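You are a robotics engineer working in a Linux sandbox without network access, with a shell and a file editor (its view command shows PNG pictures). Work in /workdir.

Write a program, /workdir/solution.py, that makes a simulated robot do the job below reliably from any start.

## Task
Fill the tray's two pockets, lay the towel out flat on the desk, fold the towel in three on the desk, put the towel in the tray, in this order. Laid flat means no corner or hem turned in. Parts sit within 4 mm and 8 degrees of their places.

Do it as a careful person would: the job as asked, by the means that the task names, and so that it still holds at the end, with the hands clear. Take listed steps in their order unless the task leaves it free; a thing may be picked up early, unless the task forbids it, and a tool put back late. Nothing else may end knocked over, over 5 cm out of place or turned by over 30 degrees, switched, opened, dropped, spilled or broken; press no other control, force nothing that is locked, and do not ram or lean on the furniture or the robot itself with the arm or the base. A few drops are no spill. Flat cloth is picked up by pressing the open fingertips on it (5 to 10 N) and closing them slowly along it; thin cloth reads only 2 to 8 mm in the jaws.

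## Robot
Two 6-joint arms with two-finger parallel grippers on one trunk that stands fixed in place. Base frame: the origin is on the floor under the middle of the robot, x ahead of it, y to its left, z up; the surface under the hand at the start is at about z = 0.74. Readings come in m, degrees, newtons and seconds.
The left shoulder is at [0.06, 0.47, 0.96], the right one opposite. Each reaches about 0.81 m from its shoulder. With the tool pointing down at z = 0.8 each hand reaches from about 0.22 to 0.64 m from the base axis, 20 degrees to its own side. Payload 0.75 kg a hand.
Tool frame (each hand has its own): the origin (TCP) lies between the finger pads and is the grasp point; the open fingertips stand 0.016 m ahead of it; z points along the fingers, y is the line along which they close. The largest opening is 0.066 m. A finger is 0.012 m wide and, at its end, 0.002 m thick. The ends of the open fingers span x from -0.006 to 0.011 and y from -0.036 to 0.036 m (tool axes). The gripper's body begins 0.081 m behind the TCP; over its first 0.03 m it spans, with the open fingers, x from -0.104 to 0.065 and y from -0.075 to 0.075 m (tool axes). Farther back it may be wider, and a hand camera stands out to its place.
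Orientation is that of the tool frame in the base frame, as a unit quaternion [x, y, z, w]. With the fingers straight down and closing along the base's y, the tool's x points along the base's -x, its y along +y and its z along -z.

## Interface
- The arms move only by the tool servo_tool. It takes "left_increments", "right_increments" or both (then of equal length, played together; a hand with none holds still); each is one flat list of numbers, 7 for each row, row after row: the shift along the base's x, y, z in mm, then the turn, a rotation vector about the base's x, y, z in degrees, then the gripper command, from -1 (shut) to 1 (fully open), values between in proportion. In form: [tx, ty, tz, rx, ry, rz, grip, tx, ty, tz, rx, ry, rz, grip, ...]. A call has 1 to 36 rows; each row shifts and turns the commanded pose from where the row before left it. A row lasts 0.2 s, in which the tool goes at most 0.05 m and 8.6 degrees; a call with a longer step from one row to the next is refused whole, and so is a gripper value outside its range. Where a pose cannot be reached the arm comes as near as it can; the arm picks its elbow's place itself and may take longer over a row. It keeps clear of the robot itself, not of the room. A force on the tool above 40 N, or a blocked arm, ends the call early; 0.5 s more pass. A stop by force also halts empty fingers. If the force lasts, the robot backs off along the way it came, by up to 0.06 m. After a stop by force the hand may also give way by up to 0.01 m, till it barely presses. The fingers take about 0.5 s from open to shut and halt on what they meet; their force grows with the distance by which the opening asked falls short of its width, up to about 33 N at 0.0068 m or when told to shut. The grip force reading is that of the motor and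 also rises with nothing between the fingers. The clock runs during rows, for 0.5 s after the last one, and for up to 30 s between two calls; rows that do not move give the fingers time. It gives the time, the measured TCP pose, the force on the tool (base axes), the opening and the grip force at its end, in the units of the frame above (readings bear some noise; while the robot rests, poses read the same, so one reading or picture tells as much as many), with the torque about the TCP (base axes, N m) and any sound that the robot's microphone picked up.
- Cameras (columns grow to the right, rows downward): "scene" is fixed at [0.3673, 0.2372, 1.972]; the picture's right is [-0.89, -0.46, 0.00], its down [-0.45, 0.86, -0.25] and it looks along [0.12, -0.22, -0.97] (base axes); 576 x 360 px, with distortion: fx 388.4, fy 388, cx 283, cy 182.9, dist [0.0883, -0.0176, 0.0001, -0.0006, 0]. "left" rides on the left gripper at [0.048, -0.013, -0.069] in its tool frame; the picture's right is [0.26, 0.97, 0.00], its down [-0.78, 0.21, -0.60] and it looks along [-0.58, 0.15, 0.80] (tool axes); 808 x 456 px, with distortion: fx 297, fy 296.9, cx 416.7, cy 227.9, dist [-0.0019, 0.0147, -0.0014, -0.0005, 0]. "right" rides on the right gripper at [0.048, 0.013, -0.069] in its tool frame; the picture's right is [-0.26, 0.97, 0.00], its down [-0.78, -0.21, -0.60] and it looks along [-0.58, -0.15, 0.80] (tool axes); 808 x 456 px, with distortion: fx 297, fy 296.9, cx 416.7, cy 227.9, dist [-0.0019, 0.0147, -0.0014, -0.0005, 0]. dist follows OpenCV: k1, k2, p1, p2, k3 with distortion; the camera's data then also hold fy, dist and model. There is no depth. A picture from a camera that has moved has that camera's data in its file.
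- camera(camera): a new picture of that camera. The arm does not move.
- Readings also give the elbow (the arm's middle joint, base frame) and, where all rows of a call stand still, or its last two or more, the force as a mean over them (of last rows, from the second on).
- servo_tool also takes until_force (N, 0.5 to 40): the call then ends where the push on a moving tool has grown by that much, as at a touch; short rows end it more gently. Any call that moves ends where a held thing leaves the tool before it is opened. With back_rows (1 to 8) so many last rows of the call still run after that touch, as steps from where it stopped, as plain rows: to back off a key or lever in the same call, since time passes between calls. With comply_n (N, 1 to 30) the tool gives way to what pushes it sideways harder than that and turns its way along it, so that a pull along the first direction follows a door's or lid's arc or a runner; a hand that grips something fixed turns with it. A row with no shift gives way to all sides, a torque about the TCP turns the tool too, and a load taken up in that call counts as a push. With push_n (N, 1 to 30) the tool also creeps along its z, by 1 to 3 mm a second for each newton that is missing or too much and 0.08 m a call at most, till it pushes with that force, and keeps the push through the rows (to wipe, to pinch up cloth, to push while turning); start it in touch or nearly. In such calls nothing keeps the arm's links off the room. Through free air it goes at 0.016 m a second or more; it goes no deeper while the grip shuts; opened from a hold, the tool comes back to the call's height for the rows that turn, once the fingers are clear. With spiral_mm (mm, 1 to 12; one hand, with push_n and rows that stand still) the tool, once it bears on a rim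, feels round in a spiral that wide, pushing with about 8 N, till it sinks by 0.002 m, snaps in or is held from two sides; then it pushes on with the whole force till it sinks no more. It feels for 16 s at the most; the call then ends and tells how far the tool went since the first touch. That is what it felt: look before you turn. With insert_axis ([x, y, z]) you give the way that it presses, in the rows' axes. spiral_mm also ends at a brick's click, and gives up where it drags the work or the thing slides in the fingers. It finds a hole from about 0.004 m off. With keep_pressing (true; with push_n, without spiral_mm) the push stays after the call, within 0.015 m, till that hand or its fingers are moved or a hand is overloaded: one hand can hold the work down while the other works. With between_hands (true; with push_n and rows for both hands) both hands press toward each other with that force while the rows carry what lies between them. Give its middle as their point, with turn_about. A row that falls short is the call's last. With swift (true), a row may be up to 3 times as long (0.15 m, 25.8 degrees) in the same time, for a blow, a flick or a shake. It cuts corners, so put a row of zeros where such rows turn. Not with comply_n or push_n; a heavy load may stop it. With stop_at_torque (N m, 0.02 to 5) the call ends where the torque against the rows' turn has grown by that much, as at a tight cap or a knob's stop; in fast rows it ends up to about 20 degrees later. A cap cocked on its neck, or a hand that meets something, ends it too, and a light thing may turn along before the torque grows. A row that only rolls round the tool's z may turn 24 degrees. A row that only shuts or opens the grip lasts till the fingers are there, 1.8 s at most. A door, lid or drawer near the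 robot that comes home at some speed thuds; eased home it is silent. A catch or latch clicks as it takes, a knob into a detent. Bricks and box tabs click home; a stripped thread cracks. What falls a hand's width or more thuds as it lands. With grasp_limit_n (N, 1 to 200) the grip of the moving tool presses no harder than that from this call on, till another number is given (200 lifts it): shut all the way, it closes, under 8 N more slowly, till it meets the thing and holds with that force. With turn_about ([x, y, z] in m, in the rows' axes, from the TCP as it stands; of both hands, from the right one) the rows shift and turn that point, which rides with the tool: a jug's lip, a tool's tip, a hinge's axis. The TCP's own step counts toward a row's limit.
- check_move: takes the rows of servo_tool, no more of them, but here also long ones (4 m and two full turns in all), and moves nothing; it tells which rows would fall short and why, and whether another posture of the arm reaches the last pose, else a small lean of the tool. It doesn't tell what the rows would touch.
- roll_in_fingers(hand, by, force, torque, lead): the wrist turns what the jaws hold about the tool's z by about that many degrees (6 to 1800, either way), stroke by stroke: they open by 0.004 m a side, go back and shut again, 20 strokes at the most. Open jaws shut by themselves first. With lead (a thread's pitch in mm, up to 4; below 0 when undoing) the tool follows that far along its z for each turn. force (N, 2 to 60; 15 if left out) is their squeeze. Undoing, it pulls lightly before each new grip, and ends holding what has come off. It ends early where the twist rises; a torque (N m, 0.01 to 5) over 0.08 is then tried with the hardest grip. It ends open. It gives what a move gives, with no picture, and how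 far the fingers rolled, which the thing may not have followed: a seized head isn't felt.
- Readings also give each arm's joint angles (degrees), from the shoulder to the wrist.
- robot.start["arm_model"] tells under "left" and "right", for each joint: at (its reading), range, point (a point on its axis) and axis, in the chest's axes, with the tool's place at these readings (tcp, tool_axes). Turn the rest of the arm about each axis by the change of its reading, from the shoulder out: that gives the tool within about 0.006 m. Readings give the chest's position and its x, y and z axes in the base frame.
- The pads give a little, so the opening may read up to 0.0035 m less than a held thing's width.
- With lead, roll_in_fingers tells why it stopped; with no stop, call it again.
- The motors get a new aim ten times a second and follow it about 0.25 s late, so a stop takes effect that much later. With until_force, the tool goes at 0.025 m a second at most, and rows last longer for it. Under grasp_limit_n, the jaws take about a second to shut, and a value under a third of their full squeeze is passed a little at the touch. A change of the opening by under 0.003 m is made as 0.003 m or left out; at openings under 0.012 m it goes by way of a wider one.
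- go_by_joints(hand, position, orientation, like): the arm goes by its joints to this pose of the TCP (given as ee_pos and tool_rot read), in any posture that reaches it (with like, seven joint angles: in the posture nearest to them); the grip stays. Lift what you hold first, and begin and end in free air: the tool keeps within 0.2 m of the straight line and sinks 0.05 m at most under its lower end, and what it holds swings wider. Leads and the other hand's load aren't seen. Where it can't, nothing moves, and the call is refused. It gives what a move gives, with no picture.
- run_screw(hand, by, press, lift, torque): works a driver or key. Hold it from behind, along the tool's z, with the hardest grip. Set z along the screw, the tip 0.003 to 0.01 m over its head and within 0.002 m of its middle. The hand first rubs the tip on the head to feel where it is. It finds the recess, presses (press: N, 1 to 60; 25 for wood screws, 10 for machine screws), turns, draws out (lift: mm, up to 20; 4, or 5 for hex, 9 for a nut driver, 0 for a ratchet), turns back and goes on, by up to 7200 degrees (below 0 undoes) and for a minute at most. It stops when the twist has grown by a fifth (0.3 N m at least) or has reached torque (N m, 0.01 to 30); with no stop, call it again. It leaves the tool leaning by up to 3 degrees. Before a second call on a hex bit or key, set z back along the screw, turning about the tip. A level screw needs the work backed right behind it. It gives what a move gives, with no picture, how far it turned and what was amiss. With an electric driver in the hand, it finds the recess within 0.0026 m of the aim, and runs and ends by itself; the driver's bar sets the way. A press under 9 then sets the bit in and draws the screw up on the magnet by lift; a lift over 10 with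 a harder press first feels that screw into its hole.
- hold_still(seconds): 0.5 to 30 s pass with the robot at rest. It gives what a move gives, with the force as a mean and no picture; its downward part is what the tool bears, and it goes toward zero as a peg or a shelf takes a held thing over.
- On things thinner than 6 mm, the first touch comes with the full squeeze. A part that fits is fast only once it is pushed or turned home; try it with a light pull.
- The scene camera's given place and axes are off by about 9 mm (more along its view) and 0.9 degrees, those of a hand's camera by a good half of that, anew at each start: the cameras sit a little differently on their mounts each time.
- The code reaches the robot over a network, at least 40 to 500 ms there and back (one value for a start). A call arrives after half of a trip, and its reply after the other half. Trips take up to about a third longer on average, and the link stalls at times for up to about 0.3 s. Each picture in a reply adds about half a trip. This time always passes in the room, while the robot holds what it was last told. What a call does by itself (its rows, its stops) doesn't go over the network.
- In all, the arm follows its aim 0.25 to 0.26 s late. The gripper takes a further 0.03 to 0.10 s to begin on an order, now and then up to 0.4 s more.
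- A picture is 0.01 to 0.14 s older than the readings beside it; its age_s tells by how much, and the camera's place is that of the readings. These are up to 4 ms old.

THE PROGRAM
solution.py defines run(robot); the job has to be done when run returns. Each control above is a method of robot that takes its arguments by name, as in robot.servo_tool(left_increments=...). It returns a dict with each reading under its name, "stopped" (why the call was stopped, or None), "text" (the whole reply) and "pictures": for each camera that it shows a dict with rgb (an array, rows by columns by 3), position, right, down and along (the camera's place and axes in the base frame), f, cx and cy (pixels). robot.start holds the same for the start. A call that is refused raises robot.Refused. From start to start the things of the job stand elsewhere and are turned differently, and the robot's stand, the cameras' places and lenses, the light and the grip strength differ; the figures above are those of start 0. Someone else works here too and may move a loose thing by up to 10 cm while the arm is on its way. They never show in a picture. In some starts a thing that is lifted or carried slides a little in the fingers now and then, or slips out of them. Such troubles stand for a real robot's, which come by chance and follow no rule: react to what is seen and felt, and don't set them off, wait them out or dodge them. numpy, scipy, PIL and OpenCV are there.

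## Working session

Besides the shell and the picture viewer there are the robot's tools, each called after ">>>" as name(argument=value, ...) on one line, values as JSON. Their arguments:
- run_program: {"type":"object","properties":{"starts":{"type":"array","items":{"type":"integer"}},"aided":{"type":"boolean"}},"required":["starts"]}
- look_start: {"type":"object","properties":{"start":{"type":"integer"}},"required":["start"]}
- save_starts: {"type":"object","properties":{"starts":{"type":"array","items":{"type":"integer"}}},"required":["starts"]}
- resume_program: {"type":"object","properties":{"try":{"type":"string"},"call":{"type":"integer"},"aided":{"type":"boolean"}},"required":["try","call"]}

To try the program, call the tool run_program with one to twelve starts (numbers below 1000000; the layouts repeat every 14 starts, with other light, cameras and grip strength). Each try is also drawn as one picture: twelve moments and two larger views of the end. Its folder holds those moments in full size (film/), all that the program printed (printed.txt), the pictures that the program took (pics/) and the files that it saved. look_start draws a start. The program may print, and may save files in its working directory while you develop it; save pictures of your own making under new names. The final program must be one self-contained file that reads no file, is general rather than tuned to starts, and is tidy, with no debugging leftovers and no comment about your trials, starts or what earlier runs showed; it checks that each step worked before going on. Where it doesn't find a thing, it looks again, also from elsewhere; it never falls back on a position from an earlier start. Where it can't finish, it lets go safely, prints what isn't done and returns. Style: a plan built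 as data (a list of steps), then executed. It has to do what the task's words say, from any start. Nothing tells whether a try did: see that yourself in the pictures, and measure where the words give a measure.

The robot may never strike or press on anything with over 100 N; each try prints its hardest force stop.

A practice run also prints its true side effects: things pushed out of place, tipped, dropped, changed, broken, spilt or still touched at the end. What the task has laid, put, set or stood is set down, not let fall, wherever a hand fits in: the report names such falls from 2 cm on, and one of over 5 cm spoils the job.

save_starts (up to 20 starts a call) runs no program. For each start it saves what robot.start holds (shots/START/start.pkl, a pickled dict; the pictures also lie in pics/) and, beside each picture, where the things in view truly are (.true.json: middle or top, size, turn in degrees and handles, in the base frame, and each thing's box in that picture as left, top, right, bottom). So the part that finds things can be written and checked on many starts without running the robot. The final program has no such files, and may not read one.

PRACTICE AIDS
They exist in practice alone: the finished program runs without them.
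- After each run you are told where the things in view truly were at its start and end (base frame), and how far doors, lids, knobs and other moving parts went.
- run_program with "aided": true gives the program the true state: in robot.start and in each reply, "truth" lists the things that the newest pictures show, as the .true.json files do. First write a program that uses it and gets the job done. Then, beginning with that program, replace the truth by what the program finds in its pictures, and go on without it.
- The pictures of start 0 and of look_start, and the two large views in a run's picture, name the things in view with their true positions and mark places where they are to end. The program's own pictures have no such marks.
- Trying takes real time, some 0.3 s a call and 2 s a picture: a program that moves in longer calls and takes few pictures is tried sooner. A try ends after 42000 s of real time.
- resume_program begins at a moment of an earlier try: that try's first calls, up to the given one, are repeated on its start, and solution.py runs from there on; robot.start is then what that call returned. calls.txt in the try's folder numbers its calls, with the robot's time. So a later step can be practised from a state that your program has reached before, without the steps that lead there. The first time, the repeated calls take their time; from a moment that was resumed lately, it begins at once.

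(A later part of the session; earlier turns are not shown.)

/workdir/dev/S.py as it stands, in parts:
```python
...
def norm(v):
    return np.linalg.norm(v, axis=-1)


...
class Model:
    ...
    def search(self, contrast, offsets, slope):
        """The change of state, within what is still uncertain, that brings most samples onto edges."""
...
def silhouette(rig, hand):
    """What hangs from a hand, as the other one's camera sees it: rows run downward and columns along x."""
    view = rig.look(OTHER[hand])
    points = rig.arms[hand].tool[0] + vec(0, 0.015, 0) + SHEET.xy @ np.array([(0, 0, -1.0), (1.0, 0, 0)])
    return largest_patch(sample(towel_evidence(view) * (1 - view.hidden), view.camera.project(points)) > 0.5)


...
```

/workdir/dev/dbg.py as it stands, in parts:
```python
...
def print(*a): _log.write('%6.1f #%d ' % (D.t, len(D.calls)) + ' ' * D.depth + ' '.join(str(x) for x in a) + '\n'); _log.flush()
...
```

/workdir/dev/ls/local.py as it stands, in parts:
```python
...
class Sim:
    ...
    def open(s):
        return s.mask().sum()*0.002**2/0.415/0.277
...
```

```bash
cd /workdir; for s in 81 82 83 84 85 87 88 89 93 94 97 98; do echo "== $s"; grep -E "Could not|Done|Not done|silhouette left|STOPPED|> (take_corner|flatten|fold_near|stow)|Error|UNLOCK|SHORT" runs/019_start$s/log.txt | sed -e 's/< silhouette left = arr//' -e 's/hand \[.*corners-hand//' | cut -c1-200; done
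```

```text
== 81
 169.5 #97 > take_corner 
 274.7 #135 > flatten 
 303.8 #151 > fold_near_third 
 347.9 #177 > stow 
 400.8 #197 Done.
== 82
 176.2 #95 > take_corner 
 214.1 #108 Could not take a corner of the towel: the towel hangs too short for that.
 232.3 #116 > take_corner 
 264.8 #129 Could not take a corner of the towel: the towel hangs too short for that.
 283.3 #137 > take_corner 
 318.9 #148  SHORT s far as the arm can: row 33 (row 33: the arm is stretched; short by 0.019 m and 3.0 degrees) | right_ee_pos: [0.3286, -0.424, 0.904] | right_tool_rot: [-0.638, 0.639, 0.335, 0.27] 
 320.6 #150 Could not take a corner of the towel: the towel hangs too short for that.
 338.8 #158 > take_corner 
 367.7 #171 Could not take a corner of the towel: the towel hangs too short for that.
 385.8 #179 > take_corner 
 415.3 #190  SHORT s far as the arm can: row 33 (row 33: the arm is stretched; short by 0.012 m and 2.0 degrees) | right_ee_pos: [0.3307, -0.4226, 0.9078] | right_tool_rot: [-0.638, 0.64, 0.336, 0.266
 417.0 #192 Could not take a corner of the towel: the towel hangs too short for that.
 435.3 #200 > take_corner 
 501.2 #230 Could not take a neighbouring corner: the towel offers no hold where one is needed.
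 509.1 #235 > take_corner 
 516.2 #240 Could not take a corner of the towel: the fingers get no hold of the towel.
 519.2 #242 > take_corner 
 525.8 #247 Could not take a corner of the towel: the fingers get no hold of the towel.
 529.0 #249 > take_corner 
 535.5 #254 Could not take a corner of the towel: the fingers get no hold of the towel.
 538.6 #256 > take_corner 
 565.5 #268  SHORT s far as the arm can: row 28 (row 28: the arm is stretched; short by 0.015 m and 2.0 degrees) | right_ee_pos: [0.3295, -0.4244, 0.9032] | right_tool_rot: [-0.637, 0.644, 0.332, 0.26
 634.8 #294 > flatten 
 665.1 #311 > fold_near_third 
 711.3 #338 > stow 
    if D.t > D.limit: raise RuntimeError('time limit')
RuntimeError: time limit
== 83
 172.2 #98 > take_corner 
 207.6 #111 Could not take a corner of the towel: the towel hangs too short for that.
 225.9 #119 > take_corner 
 326.0 #157 > flatten 
 381.8 #187 > fold_near_third 
 424.5 #212 > stow 
 478.1 #233 Done.
== 84
 169.1 #99 > take_corner 
 199.5 #113 Could not take a corner of the towel: the towel hangs too short for that.
 216.9 #121 > take_corner 
 246.0 #132  SHORT s far as the arm can: row 33 (row 33: the arm is stretched; short by 0.011 m and 2.0 degrees) | right_ee_pos: [0.3368, -0.4225, 0.9121] | right_tool_rot: [0.64, -0.628, -0.322, -0.3
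 247.6 #134 Could not take a corner of the towel: the towel hangs too short for that.
 264.7 #142 > take_corner 
 335.7 #172 Could not take a neighbouring corner: the towel offers no hold where one is needed.
 342.9 #177 > take_corner 
 349.8 #182 Could not take a corner of the towel: the fingers get no hold of the towel.
 352.8 #184 > take_corner 
 358.9 #189 Could not take a corner of the towel: the fingers get no hold of the towel.
 361.8 #191 > take_corner 
 367.9 #196 Could not take a corner of the towel: the fingers get no hold of the towel.
 370.9 #198 > take_corner 
 456.4 #237 > flatten 
 483.6 #253 > fold_near_third 
 524.9 #279 > stow 
 577.0 #299 Done.
== 85
 149.6 #92 > take_corner 
 247.7 #130 > flatten 
 362.5 #197 > fold_near_third 
 370.0 #202  STOPPED stopped in row 3 (right hand): the force on the tool passed its limit at 53 N (the readings are from after the stop); the commanded pose is now the measured one
 413.6 #233 > stow 
 462.9 #254 Done.
== 87
 167.6 #106 > take_corner 
 204.9 #119 Could not take a corner of the towel: the towel hangs too short for that.
 222.4 #127 > take_corner 
 255.6 #138  SHORT s far as the arm can: row 28 (row 28: the arm is stretched; short by 0.011 m and 7.0 degrees) | right_ee_pos: [0.3397, -0.4289, 0.9097] | right_tool_rot: [0.666, -0.608, -0.296, -0.
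 325.4 #169 > flatten 
 402.1 #210 > fold_near_third 
 441.5 #235 > stow 
 488.7 #255 Could not lay the towel into the tray: the towel does not lie neatly within the tray.
 495.0 #261 Could not see that the towel is folded in three: the folds are askew.
 497.8 #263 > take_corner 
 524.4 #276    STOPPED stopped in row 4 (right hand): the held thing left the tool; the commanded pose is now the measured one
 592.1 #305 Could not take a corner of the towel: the towel hangs too short for that.
 609.2 #313 > take_corner 
 639.2 #326 Could not take a corner of the towel: the towel hangs too short for that.
 656.6 #334 > take_corner 
 692.5 #347 Could not take a corner of the towel: the towel hangs too short for that.
 709.6 #355 > take_corner 
 740.9 #368 Could not take a corner of the towel: the towel hangs too short for that.
    if D.t > D.limit: raise RuntimeError('time limit')
RuntimeError: time limit
== 88
 156.8 #103 > take_corner 
 181.3 #115 Could not take a corner of the towel: the towel hangs too short for that.
 197.3 #123 > take_corner 
 226.3 #136 Could not take a corner of the towel: the towel hangs too short for that.
 242.2 #144 > take_corner 
 272.1 #155  SHORT s far as the arm can: row 33 (row 33: the arm is stretched; short by 0.014 m and 2.0 degrees) | right_ee_pos: [0.3427, -0.4055, 0.9155] | right_tool_rot: [0.659, -0.593, -0.347, -0.
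 332.7 #182 > flatten 
 358.2 #198 > fold_near_third 
 393.1 #223 > stow 
 439.8 #243 Done.
== 89
 139.6 #87 > take_corner 
 169.4 #99 Could not take a corner of the towel: the towel hangs too short for that.
 185.6 #107 > take_corner 
 246.3 #138 Could not take a neighbouring corner: the towel offers no hold where one is needed.
 252.7 #143 > take_corner 
 276.6 #156 Could not take a corner of the towel: the towel hangs too short for that.
 293.4 #164 > take_corner 
 323.1 #177 Could not take a corner of the towel: the towel hangs too short for that.
 339.7 #185 > take_corner 
 370.1 #198 Could not take a corner of the towel: the towel hangs too short for that.
 386.8 #206 > take_corner 
 417.7 #219 Could not take a corner of the towel: the towel hangs too short for that.
 434.4 #227 > take_corner 
 520.7 #265 > flatten 
 548.3 #282 > fold_near_third 
 601.5 #317  SHORT  as far as the arm can: row 2 (row 2: the arm is stretched; short by 0.012 m and 0.0 degrees) | right_ee_pos: [0.5468, -0.1189, 0.8927] | right_tool_rot: [0.727, -0.683, -0.055, -0.
 619.0 #332 > stow 
 663.6 #351 Could not lay the towel into the tray: the towel does not lie neatly within the tray.
 669.6 #357 Could not see that the towel is folded in three: the folds are askew.
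 672.3 #359 > take_corner 
 698.3 #373    STOPPED stopped in row 3 (right hand): the held thing left the tool; the commanded pose is now the measured one
    if D.t > D.limit: raise RuntimeError('time limit')
RuntimeError: time limit
== 93
 154.9 #95 > take_corner 
 196.4 #108 Could not take a corner of the towel: the towel hangs too short for that.
 213.4 #116 > take_corner 
 311.1 #154 > flatten 
 340.2 #171 > fold_near_third 
 381.3 #197 > stow 
 436.6 #217 Done.
== 94
 155.8 #96 > take_corner 
 180.6 #108 Could not take a corner of the towel: the towel hangs too short for that.
 196.9 #116 > take_corner 
 267.1 #147 Could not take a neighbouring corner: the towel offers no hold where one is needed.
 273.4 #152 > take_corner 
 306.2 #174 Could not take a corner of the towel: the towel hangs too short for that.
 322.7 #182 > take_corner 
 353.0 #196 Could not take a corner of the towel: the towel hangs too short for that.
 369.4 #204 > take_corner 
 396.4 #216  SHORT s far as the arm can: row 28 (row 28: the arm is stretched; short by 0.007 m and 3.0 degrees) | right_ee_pos: [0.3404, -0.4212, 0.9029] | right_tool_rot: [0.683, -0.594, -0.31, -0.2
 434.2 #235 Could not take a neighbouring corner: the towel offers no hold where one is needed.
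 440.5 #240 > take_corner 
 470.6 #253 Could not take a corner of the towel: the towel hangs too short for that.
 486.9 #261 > take_corner 
 570.4 #299 > flatten 
 597.2 #315 > fold_near_third 
 636.0 #341 > stow 
 686.0 #362 Done.
== 97
 184.3 #96 > take_corner 
 222.0 #109 Could not take a corner of the towel: the towel hangs too short for that.
 242.2 #117 > take_corner 
 320.4 #147 Could not take a neighbouring corner: the towel offers no hold where one is needed.
 329.5 #152 > take_corner 
 362.9 #165 Could not take a corner of the towel: the towel hangs too short for that.
 382.7 #173 > take_corner 
 405.3 #183  STOPPED stopped in row 6 (left hand): the held thing left the tool; the commanded pose is now the measured one
 491.4 #218 Could not take a neighbouring corner: the towel offers no hold where one is needed.
 500.2 #223 > take_corner 
 508.2 #228 Could not take a corner of the towel: the fingers get no hold of the towel.
 511.4 #230 > take_corner 
 518.6 #235 Could not take a corner of the towel: the fingers get no hold of the towel.
 521.9 #237 > take_corner 
 529.1 #242 Could not take a corner of the towel: the fingers get no hold of the towel.
 532.5 #244 > take_corner 
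 566.1 #257 Could not take a corner of the towel: the towel hangs too short for that.
 585.5 #265 > take_corner 
 618.4 #278 Could not take a corner of the towel: the towel hangs too short for that.
 637.8 #286 > take_corner 
 669.9 #297  SHORT s far as the arm can: row 26 (row 26: the arm is stretched; short by 0.012 m and 7.0 degrees) | right_ee_pos: [0.3352, -0.4204, 0.9109] | right_tool_rot: [0.69, -0.579, -0.305, -0.3
 710.1 #316 Could not take a neighbouring corner: the towel offers no hold where one is needed.
 718.9 #321 > take_corner 
 747.5 #334 Could not take a corner of the towel: the towel hangs too short for that.
    if D.t > D.limit: raise RuntimeError('time limit')
RuntimeError: time limit
== 98
 187.5 #96 > take_corner 
 219.3 #109 Could not take a corner of the towel: the towel hangs too short for that.
 238.2 #117 > take_corner 
 270.1 #128  SHORT s far as the arm can: row 33 (row 33: the arm is stretched; short by 0.01 m and 1.0 degrees) | right_ee_pos: [0.3392, -0.4184, 0.9145] | right_tool_rot: [0.638, -0.629, -0.324, -0.3
 306.7 #146 Could not take a neighbouring corner: the towel offers no hold where one is needed.
 315.2 #151 > take_corner 
 343.1 #164 Could not take a corner of the towel: the towel hangs too short for that.
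 362.6 #172 > take_corner 
 397.5 #186 Could not take a corner of the towel: the towel hangs too short for that.
 416.2 #194 > take_corner 
 449.0 #205  UNLOCK
 449.0 #206 Could not take a corner of the towel: it found no way there; nothing moved.
 455.8 #209   SHORT n: row 1 (row 1: joint 3 at its end (1 is at the shoulder); short by 0.031 m and 6.0 degrees) | right_ee_pos: [0.2577, -0.4745, 1.08] | right_tool_rot: [0.005, 0.993, 0.012, -0.114
 455.8 #209   UNLOCK
 457.9 #211  UNLOCK
 461.2 #213 > take_corner 
 465.6 #214  STOPPED stopped in row 15 (left hand): the arm was blocked; the commanded pose is now the measured one
 465.6 #214  UNLOCK
 467.9 #215 Could not take a corner of the towel: stopped in row 15 (left hand): the arm was blocked; the commanded pose is now the measured one.
 470.6 #217 > take_corner 
 518.1 #240 Could not take a corner of the towel: the towel hangs too short for that.
 537.0 #248 > take_corner 
 618.7 #279 Could not take a neighbouring corner: the towel offers no hold where one is needed.
 627.1 #284 > take_corner 
 635.1 #289 Could not take a corner of the towel: the fingers get no hold of the towel.
 638.2 #291 > take_corner 
 645.6 #296 Could not take a corner of the towel: the fingers get no hold of the towel.
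 648.9 #298 > take_corner 
 656.0 #303 Could not take a corner of the towel: the fingers get no hold of the towel.
 659.3 #305 > take_corner 
 666.4 #310 Could not take a corner of the towel: the fingers get no hold of the towel.
 669.4 #312 > take_corner 
 676.5 #317 Could not take a corner of the towel: the fingers get no hold of the towel.
 679.8 #319 > take_corner 
 686.8 #324 Could not take a corner of the towel: the fingers get no hold of the towel.
 690.0 #326 > take_corner 
 697.2 #331 Could not take a corner of the towel: the fingers get no hold of the towel.
 700.5 #333 > take_corner 
 707.6 #338 Could not take a corner of the towel: the fingers get no hold of the towel.
 710.5 #340 > take_corner 
 717.7 #345 Could not take a corner of the towel: the fingers get no hold of the towel.
 721.0 #347 > take_corner 
 728.0 #352 Could not take a corner of the towel: the fingers get no hold of the towel.
 731.5 #354 > take_corner 
 738.6 #359 Could not take a corner of the towel: the fingers get no hold of the towel.
 742.0 #361 > take_corner 
 749.1 #366 Could not take a corner of the towel: the fingers get no hold of the towel.
    if D.t > D.limit: raise RuntimeError('time limit')
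RuntimeError: time limit
```

```bash
cd /workdir; cat > dev/hl.py <<'E'
import sys,re,glob,numpy as np
for d in sorted(glob.glob('runs/%s_start*'%sys.argv[1])):
    print('==',d)
    for l in open(d+'/log.txt'):
        m=re.search(r'#(\d+) .*silhouette.*left.* L ([\d.]+) w ([\d.-]+) hand (\[.*?\]) (?:corners-hand (.*\]\]))?',l)
        if m:
            c=np.array(eval(m[5])) if m[5] else None
            if c is None: print('  ',m[1],m[2],m[3],'no truth'); continue
            k=np.argmin(c[:,2]); j=np.argmin(np.linalg.norm(c,axis=1))
            print('  #%s L %s w %s lowest %s %s  nearest %s %.3f  depths %s'%(m[1],m[2],m[3],'CDAB'[k],c[k],'CDAB'[j],np.linalg.norm(c[j]),-c[:,2]))
        elif re.search('Could not (take a n|take the o|lay|spread)|> flatten',l): print('      ',l.strip()[:80])
E
python3 dev/hl.py 019; grep silhouette runs/019_start81/log.txt
```

```text
== runs/019_start81
  #110 L 0.444 w 3.8 lowest C [-0.077 -0.024 -0.447]  nearest A 0.033  depths [0.447 0.334 0.01  0.212]
       274.7 #135 > flatten
== runs/019_start82
  #108 L 0.384 w 4.0 lowest C [-0.091 -0.07  -0.44 ]  nearest A 0.028  depths [0.44  0.353 0.019 0.219]
  #129 L 0.418 w 4.3 lowest A [ 0.052 -0.091 -0.409]  nearest C 0.030  depths [0.02  0.204 0.409 0.319]
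  #150 L 0.408 w 6.8 lowest C [ 0.058 -0.106 -0.4  ]  nearest A 0.037  depths [0.4   0.287 0.023 0.177]
  #171 L 0.362 w 5.8 lowest C [-0.044  0.004 -0.367]  nearest B 0.112  depths [0.367 0.336 0.104 0.108]
  #192 L 0.372 w 6.8 lowest B [-0.063 -0.001 -0.374]  nearest D 0.011  depths [0.126 0.005 0.318 0.374]
  #213 L 0.448 w 3.6 lowest D [ 0.06  -0.069 -0.439]  nearest B 0.027  depths [0.33  0.439 0.229 0.013]
       501.2 #230 Could not take a neighbouring corner: the towel offers no hold where 
  #269 L 0.444 w 3.6 lowest A [ 0.004 -0.082 -0.435]  nearest C 0.042  depths [0.035 0.242 0.435 0.32 ]
       634.8 #294 > flatten
== runs/019_start83
  #111 L 0.318 w 5.3 lowest C [ 0.     0.023 -0.322]  nearest A 0.177  depths [0.322 0.203 0.175 0.303]
  #132 L 0.474 w 4.3 lowest A [-0.059 -0.098 -0.446]  nearest C 0.033  depths [0.008 0.213 0.446 0.349]
       326.0 #157 > flatten
== runs/019_start84
  #113 L 0.336 w 5.5 lowest C [ 0.052 -0.025 -0.367]  nearest A 0.096  depths [0.367 0.282 0.038 0.22 ]
  #134 L 0.412 w 4.4 lowest A [ 0.021 -0.036 -0.433]  nearest C 0.030  depths [0.019 0.172 0.433 0.348]
  #155 L 0.476 w 4.0 lowest C [-0.014 -0.017 -0.474]  nearest A 0.030  depths [0.474 0.361 0.002 0.247]
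       335.7 #172 Could not take a neighbouring corner: the towel offers no hold where 
  #211 L 0.436 w 6.4 lowest C [-0.053 -0.024 -0.431]  nearest A 0.035  depths [0.431 0.336 0.002 0.212]
       456.4 #237 > flatten
== runs/019_start85
  #105 L 0.482 w 3.3 lowest C [-0.039 -0.094 -0.451]  nearest A 0.027  depths [0.451 0.343 0.009 0.229]
       247.7 #130 > flatten
== runs/019_start87
  #119 L 0.390 w 3.9 lowest C [-0.056 -0.047 -0.418]  nearest A 0.046  depths [0.418 0.317 0.008 0.217]
  #140 L 0.452 w 6.4 lowest A [-0.026 -0.135 -0.393]  nearest C 0.033  depths [0.025 0.195 0.393 0.271]
       325.4 #169 > flatten
       488.7 #255 Could not lay the towel into the tray: the towel does not lie neatly 
  #305 L 0.328 w 4.8 lowest D [-0.102  0.04  -0.363]  nearest B 0.042  depths [0.334 0.363 0.068 0.024]
  #326 L 0.396 w 7.8 lowest B [-0.05  -0.08  -0.412]  nearest D 0.025  depths [ 0.129 -0.     0.322  0.412]
  #347 L 0.380 w 4.8 lowest D [ 0.089 -0.065 -0.381]  nearest B 0.040  depths [0.29  0.381 0.162 0.031]
  #368 L 0.180 w 8.1 lowest B [ 0.031 -0.108 -0.224]  nearest C 0.120  depths [0.112 0.202 0.172 0.224]
== runs/019_start88
  #115 L 0.380 w 3.6 lowest C [-0.088  0.014 -0.412]  nearest A 0.035  depths [0.412 0.319 0.017 0.195]
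  #136 L 0.428 w 6.3 lowest A [-0.058 -0.052 -0.447]  nearest C 0.033  depths [0.015 0.183 0.447 0.358]
  #157 L 0.470 w 4.2 lowest C [-0.032 -0.044 -0.455]  nearest A 0.032  depths [ 0.455  0.362 -0.002  0.226]
       332.7 #182 > flatten
== runs/019_start89
  #99 L 0.416 w 6.6 lowest C [-0.078 -0.053 -0.454]  nearest A 0.042  depths [0.454 0.344 0.024 0.217]
  #121 L 0.444 w 3.8 lowest A [ 0.052 -0.051 -0.44 ]  nearest C 0.028  depths [0.012 0.219 0.44  0.357]
       246.3 #138 Could not take a neighbouring corner: the towel offers no hold where 
  #156 L 0.292 w 7.0 lowest A [-0.038 -0.005 -0.297]  nearest D 0.050  depths [0.211 0.041 0.297 0.148]
  #177 L 0.426 w 4.2 lowest C [-0.052 -0.072 -0.443]  nearest A 0.020  depths [0.443 0.356 0.007 0.215]
  #198 L 0.380 w 5.9 lowest A [-0.081 -0.07  -0.396]  nearest C 0.023  depths [0.004 0.149 0.396 0.289]
  #219 L 0.374 w 7.7 lowest A [-0.01   0.018 -0.386]  nearest C 0.109  depths [0.05  0.171 0.386 0.311]
  #240 L 0.452 w 4.2 lowest C [ 0.052 -0.06  -0.44 ]  nearest A 0.022  depths [0.44  0.346 0.011 0.224]
       520.7 #265 > flatten
       663.6 #351 Could not lay the towel into the tray: the towel does not lie neatly 
== runs/019_start93
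  #108 L 0.336 w 4.4 lowest C [-0.101 -0.067 -0.393]  nearest A 0.063  depths [0.393 0.307 0.008 0.199]
  #129 L 0.440 w 4.4 lowest A [ 0.071 -0.052 -0.436]  nearest C 0.039  depths [0.008 0.216 0.436 0.342]
       311.1 #154 > flatten
== runs/019_start94
  #108 L 0.414 w 6.3 lowest C [-0.061 -0.    -0.453]  nearest A 0.045  depths [0.453 0.361 0.017 0.215]
  #130 L 0.442 w 2.4 lowest A [-0.028 -0.022 -0.438]  nearest C 0.119  depths [0.07  0.113 0.438 0.434]
       267.1 #147 Could not take a neighbouring corner: the towel offers no hold where 
  #174 L 0.336 w 7.3 lowest A [-0.094 -0.003 -0.347]  nearest C 0.090  depths [0.051 0.145 0.347 0.343]
  #196 L 0.378 w 3.8 lowest D [ 0.083 -0.096 -0.33 ]  nearest A 0.028  depths [0.325 0.33  0.01  0.228]
  #218 L 0.430 w 7.3 lowest A [-0.01  -0.119 -0.392]  nearest C 0.003  depths [-0.002  0.22   0.392  0.298]
       434.2 #235 Could not take a neighbouring corner: the towel offers no hold where 
  #253 L 0.384 w 3.8 lowest B [ 0.014 -0.009 -0.386]  nearest D 0.095  depths [0.253 0.078 0.299 0.386]
  #274 L 0.450 w 4.2 lowest D [ 0.067 -0.038 -0.442]  nearest B 0.037  depths [0.332 0.442 0.221 0.018]
       570.4 #299 > flatten
== runs/019_start97
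  #109 L 0.306 w 3.3 lowest C [ 0.036 -0.007 -0.315]  nearest A 0.181  depths [0.315 0.195 0.172 0.296]
  #130 L 0.462 w 3.7 lowest A [-0.021 -0.096 -0.433]  nearest C 0.032  depths [-0.001  0.203  0.433  0.349]
       320.4 #147 Could not take a neighbouring corner: the towel offers no hold where 
  #165 L 0.318 w 6.3 lowest A [-0.066 -0.03  -0.323]  nearest D 0.056  depths [0.178 0.034 0.323 0.163]
  #200 L 0.438 w 2.6 lowest C [-0.064 -0.046 -0.433]  nearest A 0.036  depths [0.433 0.308 0.008 0.169]
       491.4 #218 Could not take a neighbouring corner: the towel offers no hold where 
  #257 L 0.402 w 4.1 lowest C [-0.106 -0.04  -0.416]  nearest A 0.070  depths [0.416 0.388 0.016 0.141]
  #278 L 0.424 w 7.8 lowest A [ 0.062 -0.091 -0.411]  nearest C 0.050  depths [0.01  0.178 0.411 0.333]
  #299 L 0.450 w 4.4 lowest C [-0.012 -0.045 -0.419]  nearest A 0.032  depths [0.419 0.352 0.025 0.182]
       710.1 #316 Could not take a neighbouring corner: the towel offers no hold where 
  #334 L 0.390 w 3.3 lowest D [-0.114 -0.026 -0.419]  nearest B 0.069  depths [0.344 0.419 0.207 0.032]
== runs/019_start98
  #109 L 0.382 w 3.0 lowest C [ 0.033 -0.057 -0.384]  nearest A 0.113  depths [0.384 0.281 0.036 0.228]
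  #130 L 0.436 w 4.3 lowest A [ 0.059 -0.019 -0.434]  nearest C 0.032  depths [0.007 0.196 0.434 0.35 ]
       306.7 #146 Could not take a neighbouring corner: the towel offers no hold where 
  #164 L 0.348 w 3.8 lowest A [-0.005  0.015 -0.35 ]  nearest D 0.052  depths [0.194 0.039 0.35  0.214]
  #186 L 0.420 w 5.1 lowest C [-0.055 -0.031 -0.414]  nearest A 0.059  depths [0.414 0.376 0.042 0.051]
  #240 L 0.248 w 3.2 lowest B [ 0.069 -0.034 -0.259]  nearest A 0.025  depths [0.016 0.09  0.005 0.259]
  #261 L 0.458 w 3.5 lowest D [-0.018 -0.034 -0.459]  nearest B 0.026  depths [ 0.335  0.459  0.249 -0.001]
       618.7 #279 Could not take a neighbouring corner: the towel offers no hold where 
 212.5 #110  < silhouette  left = arr L 0.444 w 3.8 hand [ 0.268 -0.115  1.282] corners-hand [[-0.077, -0.024, -0.447], [-0.094, -0.072, -0.334], [0.03, 0.009, -0.01], [-0.015, -0.085, -0.212]] [0.0s]
 374.8 #189   < silhouette  right = arr L 0.310 w 7.2 hand [ 0.337 -0.142  1.093] corners-hand [[0.033, -0.031, 0.001], [0.011, 0.067, -0.243], [-0.083, 0.097, -0.22], [-0.058, -0.029, 0.023]] [0.0s]
```

```bash
cd /workdir; cat dev/pc.py; python3 dev/pc.py 019_start82 4 0.5 108 129 150 171 @019_start88 115 136 157 @019_start93 108 @019_start89 99 177 198 @019_start94 130
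```

```text
# pc.py run cols scale calls... : pictures by call number (log.txt numbering); run may change inline as @run
import sys,pickle,glob,os,cv2,numpy as np
args=sys.argv[1:]; run=args[0]; cols=int(args[1]); sc=float(args[2]); ims=[]
def files(run):
    d='/workdir/runs/'+run; L=pickle.load(open(d+'/log.pkl','rb'))
    fs=sorted(glob.glob(d+'/pics/*.png'),key=lambda f:int(os.path.basename(f).split('_')[0]))
    return dict(zip([k+1 for k,c in enumerate(L['calls']) if c[0]=='camera'],fs[3:]))
F=files(run)
for a in args[3:]:
    if a[0]=='@': run=a[1:]; F=files(run); continue
    for k in ([int(a)] if '-' not in a else [k for k in F if int(a.split('-')[0])<=k<=int(a.split('-')[1])]):
        im=cv2.resize(cv2.imread(F[k]),(int(808*sc),int(456*sc))); cv2.putText(im,'%s #%d %s'%(run[-7:],k,F[k].split('_')[-1][:-4]),(3,14),0,0.5,(0,255,255),1); ims.append(im)
while len(ims)%cols: ims.append(ims[0]*0)
cv2.imwrite('/workdir/dev/v.png',np.vstack([np.hstack(ims[i:i+cols]) for i in range(0,len(ims),cols)]))
```

View /workdir/dev/v.png

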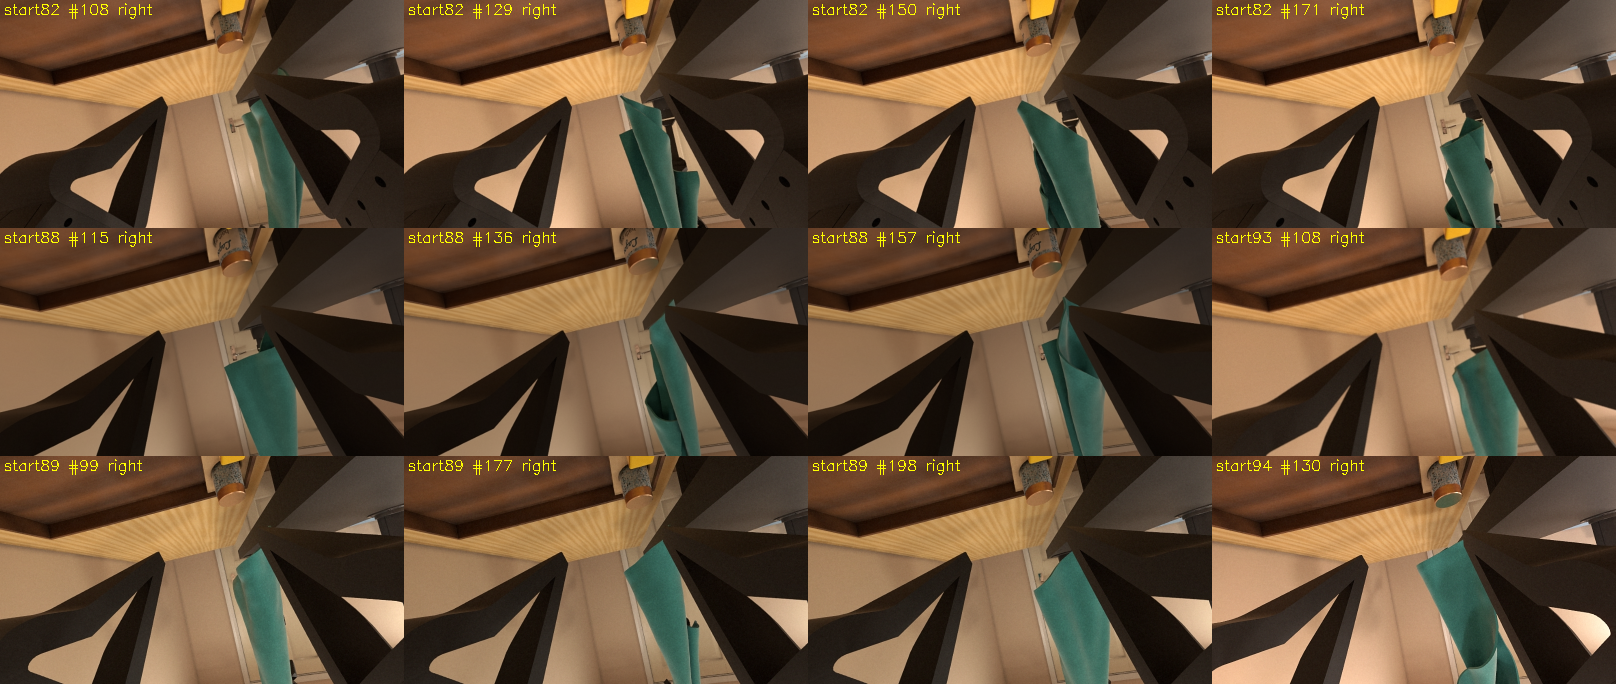

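```bash
cd /workdir; cat dev/om2.py; for s in 82 84 89 94 97 98; do ls runs/019_start$s/ | grep -E "take_(tail|neigh)" | tr '\n' ' '; echo; done; sed -n '/#213/,/#231/p' runs/019_start82/log.txt | cut -c1-260
```

```text
# om2.py cols files...: montage of top-down pictures
import sys,glob,cv2,numpy as np,os
cols=int(sys.argv[1]); ims=[]; os.system('rm -f /workdir/dev/v.png'); sys.argv=sys.argv[:2]+[f for f in sys.argv[2:] if os.path.exists(f)]
for f in sys.argv[2:]:
    im=cv2.imread(f)[:350,110:520]; im=im[::-1,::-1].copy()
    cv2.putText(im,f.split('start')[-1][:-4].replace('/o',' '),(3,14),0,0.5,(0,255,255),1); ims.append(im)
while len(ims)%cols: ims.append(ims[0]*0)
cv2.imwrite('/workdir/dev/v.png',np.vstack([np.hstack(ims[i:i+cols]) for i in range(0,len(ims),cols)]))
o217_take_tail.png o219_take_tail.png o230_take_neighbour.png o273_take_tail.png o275_take_tail.png o286_take_neighbour.png o288_take_neighbour.png 
o159_take_tail.png o161_take_tail.png o172_take_neighbour.png o215_take_tail.png o217_take_tail.png o228_take_neighbour.png o230_take_neighbour.png 
o125_take_tail.png o127_take_tail.png o138_take_neighbour.png o244_take_tail.png o246_take_tail.png o257_take_neighbour.png o259_take_neighbour.png 
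o134_take_tail.png o136_take_tail.png o147_take_neighbour.png o222_take_tail.png o224_take_tail.png o235_take_neighbour.png o278_take_tail.png o280_take_tail.png o291_take_neighbour.png o293_take_neighbour.png 
o134_take_tail.png o136_take_tail.png o147_take_neighbour.png o204_take_tail.png o206_take_tail.png o218_take_neighbour.png o303_take_tail.png o305_take_tail.png o316_take_neighbour.png 
o134_take_tail.png o136_take_tail.png o146_take_neighbour.png o265_take_tail.png o267_take_tail.png o279_take_neighbour.png 
 465.6 #213  < silhouette  left = arr L 0.448 w 3.6 hand [ 0.272 -0.113  1.275] corners-hand [[0.054, 0.053, -0.33], [0.06, -0.069, -0.439], [-0.002, 0.025, -0.229], [0.024, -0.001, -0.013]] [0.1s]
 465.6 #213 > take_tail 
 473.1 #217  outline ['right', 'scene'] area 0.43 c [0.577 0.112] L [109.  57.] W [364. 426.] stray 65 guess 2 flat False corners (671,298 a84 b4) (442,-60 a68 b16) (729,206 a113 b3) (497,-74 a75 b31)
 473.1 #217      TOWEL open 0.31 top 0.94 [[0.568, 0.125, 0.743], [0.436, -0.071, 0.744], [0.595, 0.147, 0.748], [0.642, 0.215, 0.937]]
 476.4 #219  outline ['right', 'scene', 'right'] area 0.56 c [0.613 0.15 ] L [ 3. 60.] W [563. 587.] stray 81 guess 2 flat False corners (800,403 a50 b2) (442,-62 a78 b8) (802,400 a50 b2) (501,-76 a83 b25)
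 476.4 #219      TOWEL open 0.31 top 0.94 [[0.568, 0.125, 0.743], [0.436, -0.071, 0.744], [0.595, 0.147, 0.748], [0.643, 0.214, 0.937]]
 480.8 #221  pressed right [ 0.467 -0.048  0.752 35.813  0.     0.   ] deeper 4.0 miss [-4.3  2.3  5.4] F [-9.2, -9.1, 9.2]
 485.6 #222  shut True right w 2.9 span 0.333
 485.6 #222 > take_neighbour 
 490.7 #224  held at {'left': ([0.274, 0.127, 1.159], 0.0036), 'right': ([0.274, -0.232, 1.168], 0.0029)} TOWEL open 0.28 top 1.166 [[0.267, -0.157, 0.942], [0.27, -0.264, 1.166], [0.267, -0.052, 0.989], [0.268, 0.152, 1.154]]
 501.2 #230  outline ['right', 'scene'] area 0.57 c [ 0.555 -0.069] L [ 41. 325.] W [481. 425.] stray 86 guess 3 flat False corners (683,195 a153 b3) (395,-119 a95 b2) (722,185 a125 b1) (668,-294 a18 b114)
 501.2 #230      TOWEL open 0.47 top 0.824 [[0.384, -0.119, 0.743], [0.588, -0.261, 0.815], [0.494, -0.045, 0.748], [0.62, 0.151, 0.799]]
 501.2 #230 Could not take a neighbouring corner: the towel offers no hold where one is needed.
 501.2 #230 > free_hands 
 509.1 #235 > take_corner 
 511.5 #239  outline ['left', 'right', 'scene'] area 0.51 c [ 0.541 -0.059] L [ 61. 248.] W [413. 334.] stray 33 guess 3 flat False corners (606,137 a137 b1) (395,-122 a93 b5) (663,158 a33 b52) (606,-251 a51 b21)
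 511.5 #239      TOWEL open 0.5 top 0.815 [[0.384, -0.119, 0.743], [0.588, -0.261, 0.815], [0.494, -0.045, 0.748], [0.656, 0.157, 0.743]]
 516.2 #240  > take_body  left  [ 0.589 -0.253]
 516.2 #240 Could not take a corner of the towel: the fingers get no hold of the towel.
 516.2 #240 > free_hands 
 519.2 #242 > take_corner 
 521.7 #246  outline ['left', 'right', 'scene'] area 0.51 c [ 0.541 -0.06 ] L [ 66. 259.] W [402. 332.] stray 41 guess 2 flat False corners (603,136 a149 b1) (395,-123 a95 b3) (663,162 a32 b47) (627,-239 a63 b11)
 521.7 #246      TOWEL open 0.5 top 0.815 [[0.384, -0.119, 0.743], [0.588, -0.261, 0.815], [0.494, -0.045, 0.748], [0.656, 0.157, 0.743]]
 525.8 #247  > take_body  left  [ 0.585 -0.252]
 525.8 #247 Could not take a corner of the towel: the fingers get no hold of the towel.
 525.8 #247 > free_hands 
 529.0 #249 > take_corner 
 531.5 #253  outline ['left', 'right', 'scene'] area 0.51 c [ 0.542 -0.06 ] L [ 65. 259.] W [402. 331.] stray 42 guess 2 flat False corners (603,137 a147 b1) (394,-119 a95 b2) (663,162 a33 b46) (623,-239 a61 b13)
 531.5 #253      TOWEL open 0.5 top 0.815 [[0.384, -0.119, 0.743], [0.588, -0.261, 0.815], [0.494, -0.045, 0.748], [0.656, 0.157, 0.743]]
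 535.5 #254  > take_body  left  [ 0.585 -0.252]
 535.5 #254 Could not take a corner of the towel: the fingers get no hold of the towel.
 535.5 #254 > free_hands 
 538.6 #256 > take_corner 
 541.0 #260  outline ['left', 'right', 'scene'] area 0.51 c [ 0.542 -0.059] L [ 63. 257.] W [403. 333.] stray 41 guess 2 flat False corners (605,138 a142 b1) (395,-121 a96 b2) (663,162 a33 b48) (622,-240 a61 b13)
 541.0 #260      TOWEL open 0.5 top 0.815 [[0.384, -0.119, 0.743], [0.588, -0.261, 0.815], [0.494, -0.045, 0.748], [0.656, 0.157, 0.743]]
 545.2 #261  > take_body  left  [ 0.438 -0.166]
 554.5 #266   pressed left [  0.441  -0.095   0.752 -40.939  24.173 -20.968] deeper 23.5 miss [ 2.3 -1.  10. ] F [-7.4, 12.3, 6.2]
 559.0 #267   shut True left w 3.6 span 0.364
 565.5 #268  SHORT s far as the arm can: row 28 (row 28: the arm is stretched; short by 0.015 m and 2.0 degrees) | right_ee_pos: [0.3295, -0.4244, 0.9032] | right_tool_rot: [-0.637, 0.644, 0.332, 0.264] | 
 565.5 #269  < silhouette  left = arr L 0.444 w 3.6 hand [ 0.287 -0.122  1.289] corners-hand [[0.022, 0.006, -0.035], [-0.047, 0.008, -0.242], [0.004, -0.082, -0.435], [-0.058, 0.033, -0.32]] [0.0s]
 565.5 #269 > take_tail 
 573.2 #273  outline ['right', 'scene'] area 0.44 c [0.607 0.106] L [212. 353.] W [147. 231.] stray 32 guess 2 flat False corners (507,164 a121 b1) (465,-64 a65 b3) (688,274 a80 b4) (751,142 a118 b3)
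 573.2 #273      TOWEL open 0.33 top 0.941 [[0.67, 0.208, 0.898], [0.499, 0.156, 0.747], [0.453, -0.069, 0.749], [0.54, 0.155, 0.743]]
 576.6 #275  outline ['right', 'scene', 'right'] area 0.57 c [0.64  0.137] L [559. 435.] W [172.   4.] stray 103 guess 3 flat False corners (461,-64 a68 b3) (464,-66 a67 b4) (800,380 a40 b3) (802,208 a147 b1)
 576.6 #275      TOWEL open 0.33 top 0.941 [[0.67, 0.208, 0.898], [0.499, 0.156, 0.747], [0.453, -0.069, 0.749], [0.54, 0.155, 0.743]]
 581.2 #277  pressed right [ 0.486 -0.049  0.752 30.869  1.717  1.026] deeper 4.0 miss [-4.1 -1.2  2.7] F [-14.4, -13.7, 10.4]
 585.4 #278  shut True right w 3.2 span 0.320
 585.4 #278 > take_neighbour 
 590.4 #280  held at {'left': ([0.273, 0.12, 1.158], 0.0032), 'right': ([0.278, -0.227, 1.169], 0.0032)} TOWEL open 0.24 top 1.183 [[0.294, 0.16, 1.113], [0.243, 0.022, 0.915], [0.274, -0.261, 1.162], [0.218, -0.136, 0.954]]
 600.6 #286  outline ['right', 'scene'] area 0.62 c [ 0.562 -0.03 ] L [331. 306.] W [460. 164.] stray 70 guess 2 flat False corners (414,58 a88 b4) (430,-106 a96 b1) (721,181 a66 b1) (684,-277 a8 b181)
 600.6 #286      TOWEL open 0.57 top 0.811 [[0.643, 0.148, 0.761], [0.403, 0.048, 0.745], [0.619, -0.246, 0.808], [0.421, -0.109, 0.743]]
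 605.0 #288  outline ['right', 'scene', 'right'] area 0.66 c [ 0.567 -0.028] L [342. 306.] W [455. 163.] stray 65 guess 2 flat False corners (413,56 a89 b4) (430,-106 a95 b2) (733,175 a41 b4) (684,-277 a8 b187)
 605.0 #288      TOWEL open 0.57 top 0.811 [[0.643, 0.148, 0.761], [0.404, 0.048, 0.745], [0.619, -0.246, 0.808], [0.421, -0.109, 0.743]]
 609.5 #290  pressed right [ 0.438  0.046  0.753  2.072 23.984  0.868] deeper 4.0 miss [-0.2 -0.1  4.9] F [-8.0, -11.0, 8.1]
 622.9 #291  shut True right w 4.7 span 0.207
 622.9 #291 > spread 
 622.9 #291  > lay_away  0.207
 629.1 #292   < stretch  = 0.187 asked 0.207 F [ 3.9 -6.2  4.2] [5.9 8.  6.8] w 3.2 4.0 [0.0s]
 634.8 #294 > flatten 
 637.3 #298  outline ['left', 'right', 'scene'] area 0.85 c [0.518 0.023] L [328. 396.] W [236. 274.] stray 28 guess 3 flat False corners (375,189 a90 b4) (319,-80 a92 b2) (697,128 a103 b4) (713,-107 a85 b1)
 637.3 #298      TOWEL open 0.84 top 0.778 [[0.636, 0.127, 0.752], [0.695, -0.127, 0.76], [0.313, -0.088, 0.743], [0.371, 0.184, 0.743]]
 641.6 #301  outline ['left', 'right', 'scene', 'left', 'right'] area 0.85 c [0.519 0.022] L [326. 395.] W [236. 275.] stray 23 guess 1 flat False corners (376,187 a93 b2) (319,-82 a89 b2) (697,128 a107 b4) (713,-107 a91 b4)
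 641.6 #301      TOWEL open 0.84 top 0.778 [[0.636, 0.127, 0.752], [0.695, -0.127, 0.76], [0.313, -0.088, 0.743], [0.371, 0.184, 0.743]]
 646.9 #303  pressed left [   0.38     0.164    0.757 -104.943    1.737  -12.883] deeper 0.0 miss [-2.8  2.3  2.1] F [-5.7, 7.3, 13.1]
 646.9 #303  pressed right [ 0.332 -0.063  0.755 80.463  6.919 11.006] deeper 1.2 miss [-1.5 -4.6  2.3] F [-7.3, -11.6, 14.4]
 650.2 #304  shut True left w 5.8 right w 4.0 span 0.233
 650.2 #304  > lay_toward  0.231 0.325
 665.1 #311  outline ['left', 'right', 'scene'] area 1.02 c [0.482 0.006] L [413. 409.] W [274. 268.] stray 6 guess 2 flat True corners (274,141 a90 b4) (279,-127 a95 b3) (687,143 a91 b3) (688,-131 a92 b1)
 665.1 #311      TOWEL open 1.0 top 0.752 [[0.682, 0.138, 0.743], [0.685, -0.14, 0.745], [0.275, -0.137, 0.744], [0.268, 0.136, 0.743]]
 665.1 #311 > fold_near_third 
 669.5 #314  outline ['left', 'right', 'scene', 'left', 'right'] area 1.01 c [0.482 0.005] L [414. 410.] W [273. 268.] stray 7 guess 2 flat True corners (273,139 a90 b4) (279,-128 a95 b3) (687,142 a91 b3) (689,-130 a92 b1)
 669.5 #314      TOWEL open 1.0 top 0.752 [[0.682, 0.138, 0.743], [0.685, -0.14, 0.745], [0.275, -0.137, 0.744], [0.268, 0.136, 0.743]]
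 674.7 #316  pressed left [  0.283   0.119   0.757 -90.      5.    -12.   ] deeper 0.0 miss [-2.8  5.   2.9] F [-6.2, 14.1, 23.5]
 674.7 #316  pressed right [ 0.288 -0.107  0.755 92.338  4.506 12.194] deeper 1.5 miss [-2.9 -2.8  2.6] F [-4.9, -9.5, 14.7]
 678.4 #317  shut True left w 4.0 right w 4.0 span 0.226
 680.8 #319  outline ['scene'] area 0.85 c [0.371 0.009] L [343. 318.] W [274. 304.] stray 31 guess 15 flat False corners (203,199 a63 b7) (224,-104 a96 b20) (540,133 a91 b4) (541,-141 a92 b3)
 680.8 #319      TOWEL open 0.77 top 0.931 [[0.539, 0.127, 0.743], [0.542, -0.151, 0.745], [0.24, -0.137, 0.919], [0.241, 0.119, 0.913]]
 689.0 #325  outline ['left', 'right', 'scene'] area 0.72 c [ 0.4   -0.005] L [284. 285.] W [276. 271.] stray 7 guess 2 flat False corners (256,130 a93 b3) (260,-140 a95 b3) (540,133 a91 b4) (544,-143 a91 b1)
 689.0 #325      TOWEL open 0.72 top 0.759 [[0.539, 0.127, 0.743], [0.542, -0.151, 0.745], [0.376, -0.141, 0.755], [0.372, 0.127, 0.756]]
 689.0 #325 > fold_far_third 
 693.0 #328  outline ['left', 'right', 'scene', 'left', 'right'] area 0.72 c [ 0.4   -0.005] L [286. 285.] W [274. 270.] stray 8 guess 2 flat False corners (255,130 a93 b3) (260,-140 a95 b3) (541,132 a91 b4) (545,-142 a91 b2)
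 693.0 #328      TOWEL open 0.72 top 0.759 [[0.539, 0.127, 0.743], [0.542, -0.151, 0.745], [0.376, -0.141, 0.755], [0.372, 0.127, 0.756]]
 699.5 #331  pressed left [  0.532   0.111   0.753 -88.577  -4.7   -12.12 ] deeper 3.3 miss [-2.5 -0.4  4.9] F [-10.9, 7.0, 12.3]
 699.5 #331  pressed right [ 0.536 -0.121  0.755 90.    -5.    12.   ] deeper 2.1 miss [-2.2 -2.1  4.3] F [1.7, -0.3, 13.3]
 703.2 #332  shut True left w 4.0 right w 4.7 span 0.236
 708.9 #334 > check_folds 
 711.3 #338  outline ['left', 'right', 'scene'] area 0.37 c [ 0.333 -0.005] L [135. 151.] W [274. 266.] stray 14 guess 2 flat False corners (269,134 a90 b9) (257,-132 a89 b12) (404,133 a91 b3) (407,-141 a90 b3)
 711.3 #338      TOWEL open 0.37 top 0.775 [[0.266, 0.125, 0.775], [0.258, -0.146, 0.769], [0.385, -0.143, 0.751], [0.383, 0.126, 0.754]]
 711.3 #338 > stow 
 720.9 #341  < refit_tray  right = True tray [ 0.448 -0.329  0.058] desk [[ 0.205 -0.479]
 [ 0.799  0.512]] TRUE ([0.445, -0.335, 0.757], -90.0) [0.1s]
 725.3 #343  outline ['left', 'right', 'scene', 'right'] area 0.36 c [ 0.334 -0.004] L [132. 141.] W [277. 275.] stray 9 guess 2 flat False corners (269,134 a90 b9) (266,-141 a87 b7) (401,133 a91 b5) (407,-144 a84 b3)
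 725.3 #343      TOWEL open 0.37 top 0.775 [[0.266, 0.125, 0.775], [0.258, -0.146, 0.769], [0.385, -0.143, 0.751], [0.383, 0.126, 0.754]]
 732.2 #347  pressed right [ 0.339 -0.125  0.755  0.367 -0.038  6.   ] deeper 9.1 miss [-0.1 -1.6  3.2] F [-3.5, -2.9, 11.8]
 735.4 #348  shut True right w 12.6 span 0.354
 738.3 #350   < silhouette  right = arr L 0.298 w 13.0 hand [ 0.336 -0.144  1.093] corners-hand [[-0.064, 0.068, -0.237], [-0.077, -0.028, 0.013], [0.042, -0.031, 0.004], [0.019, 0.06, -0.251]] [0.0s]
 738.3 #350  < hanging_offsets  = [-0.003 -0.014]  [0.0s]
 751.3 #353 Traceback (most recent call last):
  File "solution.py", line 2154, in run
    try: _run(Recorder(robot))
         ~~~~^^^^^^^^^^^^^^^^^
  File "solution.py", line 2021, in run
    step.action(rig, *step.arguments)
    ~~~~~~~~~~~^^^^^^^^^^^^^^^^^^^^^^
  File "solution.py", line 2076, in g
    try: r = f(*a, **k)
             ~^^^^^^^^^
  File "solution.py", line 1953, in stow
    if not lies_in_tray(rig):
           ~~~~~~~~~~~~^^^^^
  File "solution.py", line 2076, in g
    try: r = f(*a, **k)
             ~^^^^^^^^^
  File "solution.py", line 1958, in lies_in_tray
    look_into_tray(rig)
    ~~~~~~~~~~~~~~^^^^^
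  File "solution.py", line 1920, in look_into_tray
    rig.towel = Outline(rig.model, [view_of_tray(rig), view_of_tray(rig, 0.04, -20)], TRAY_FLOOR_Z + 3 * CLOTH)
                                    ~~~~~~~~~~~~^^^^^
  File "solution.py", line 1911, in view_of_tray
    rig.travel({'right': rig.arms['right'].reaching(above)}, OPEN)
    ~~~~~~~~~~^^^^^^^^^^^^^^^^^^^^^^^^^^^^^^^^^^^^^^^^^^^^^^^^^^^^
  File "solution.py", line 1047, in travel
    self.go(ways)
    ~~~~~~~^^^^^^
  File "solution.py", line 987, in go
    self.play({hand: path[first:first + CALL_ROWS] for hand, path in paths.items()}, touching)
    ~~~~~~~~~^^^^^^^^^^^^^^^^^^^^^^^^^^^^^^^^^^^^^^^^^^^^^^^^^^^^^^^^^^^^^^^^^^^^^^^^^^^^^^^^^
  File "solution.py", line 993, in play
    reading = self.robot.servo_tool(**rows)
  File "solution.py", line 2055, in servo_tool
    def servo_tool(s, **kw): return s.call('servo_tool', kw)
                                    ~~~~~~^^^^^^^^^^^^^^^^^^
  File "solution.py", line 2044, in call
    if D.t > D.limit: raise RuntimeError('time limit')
                      ^^^^^^^^^^^^^^^^^^^^^^^^^^^^^^^^
RuntimeError: time limit
```

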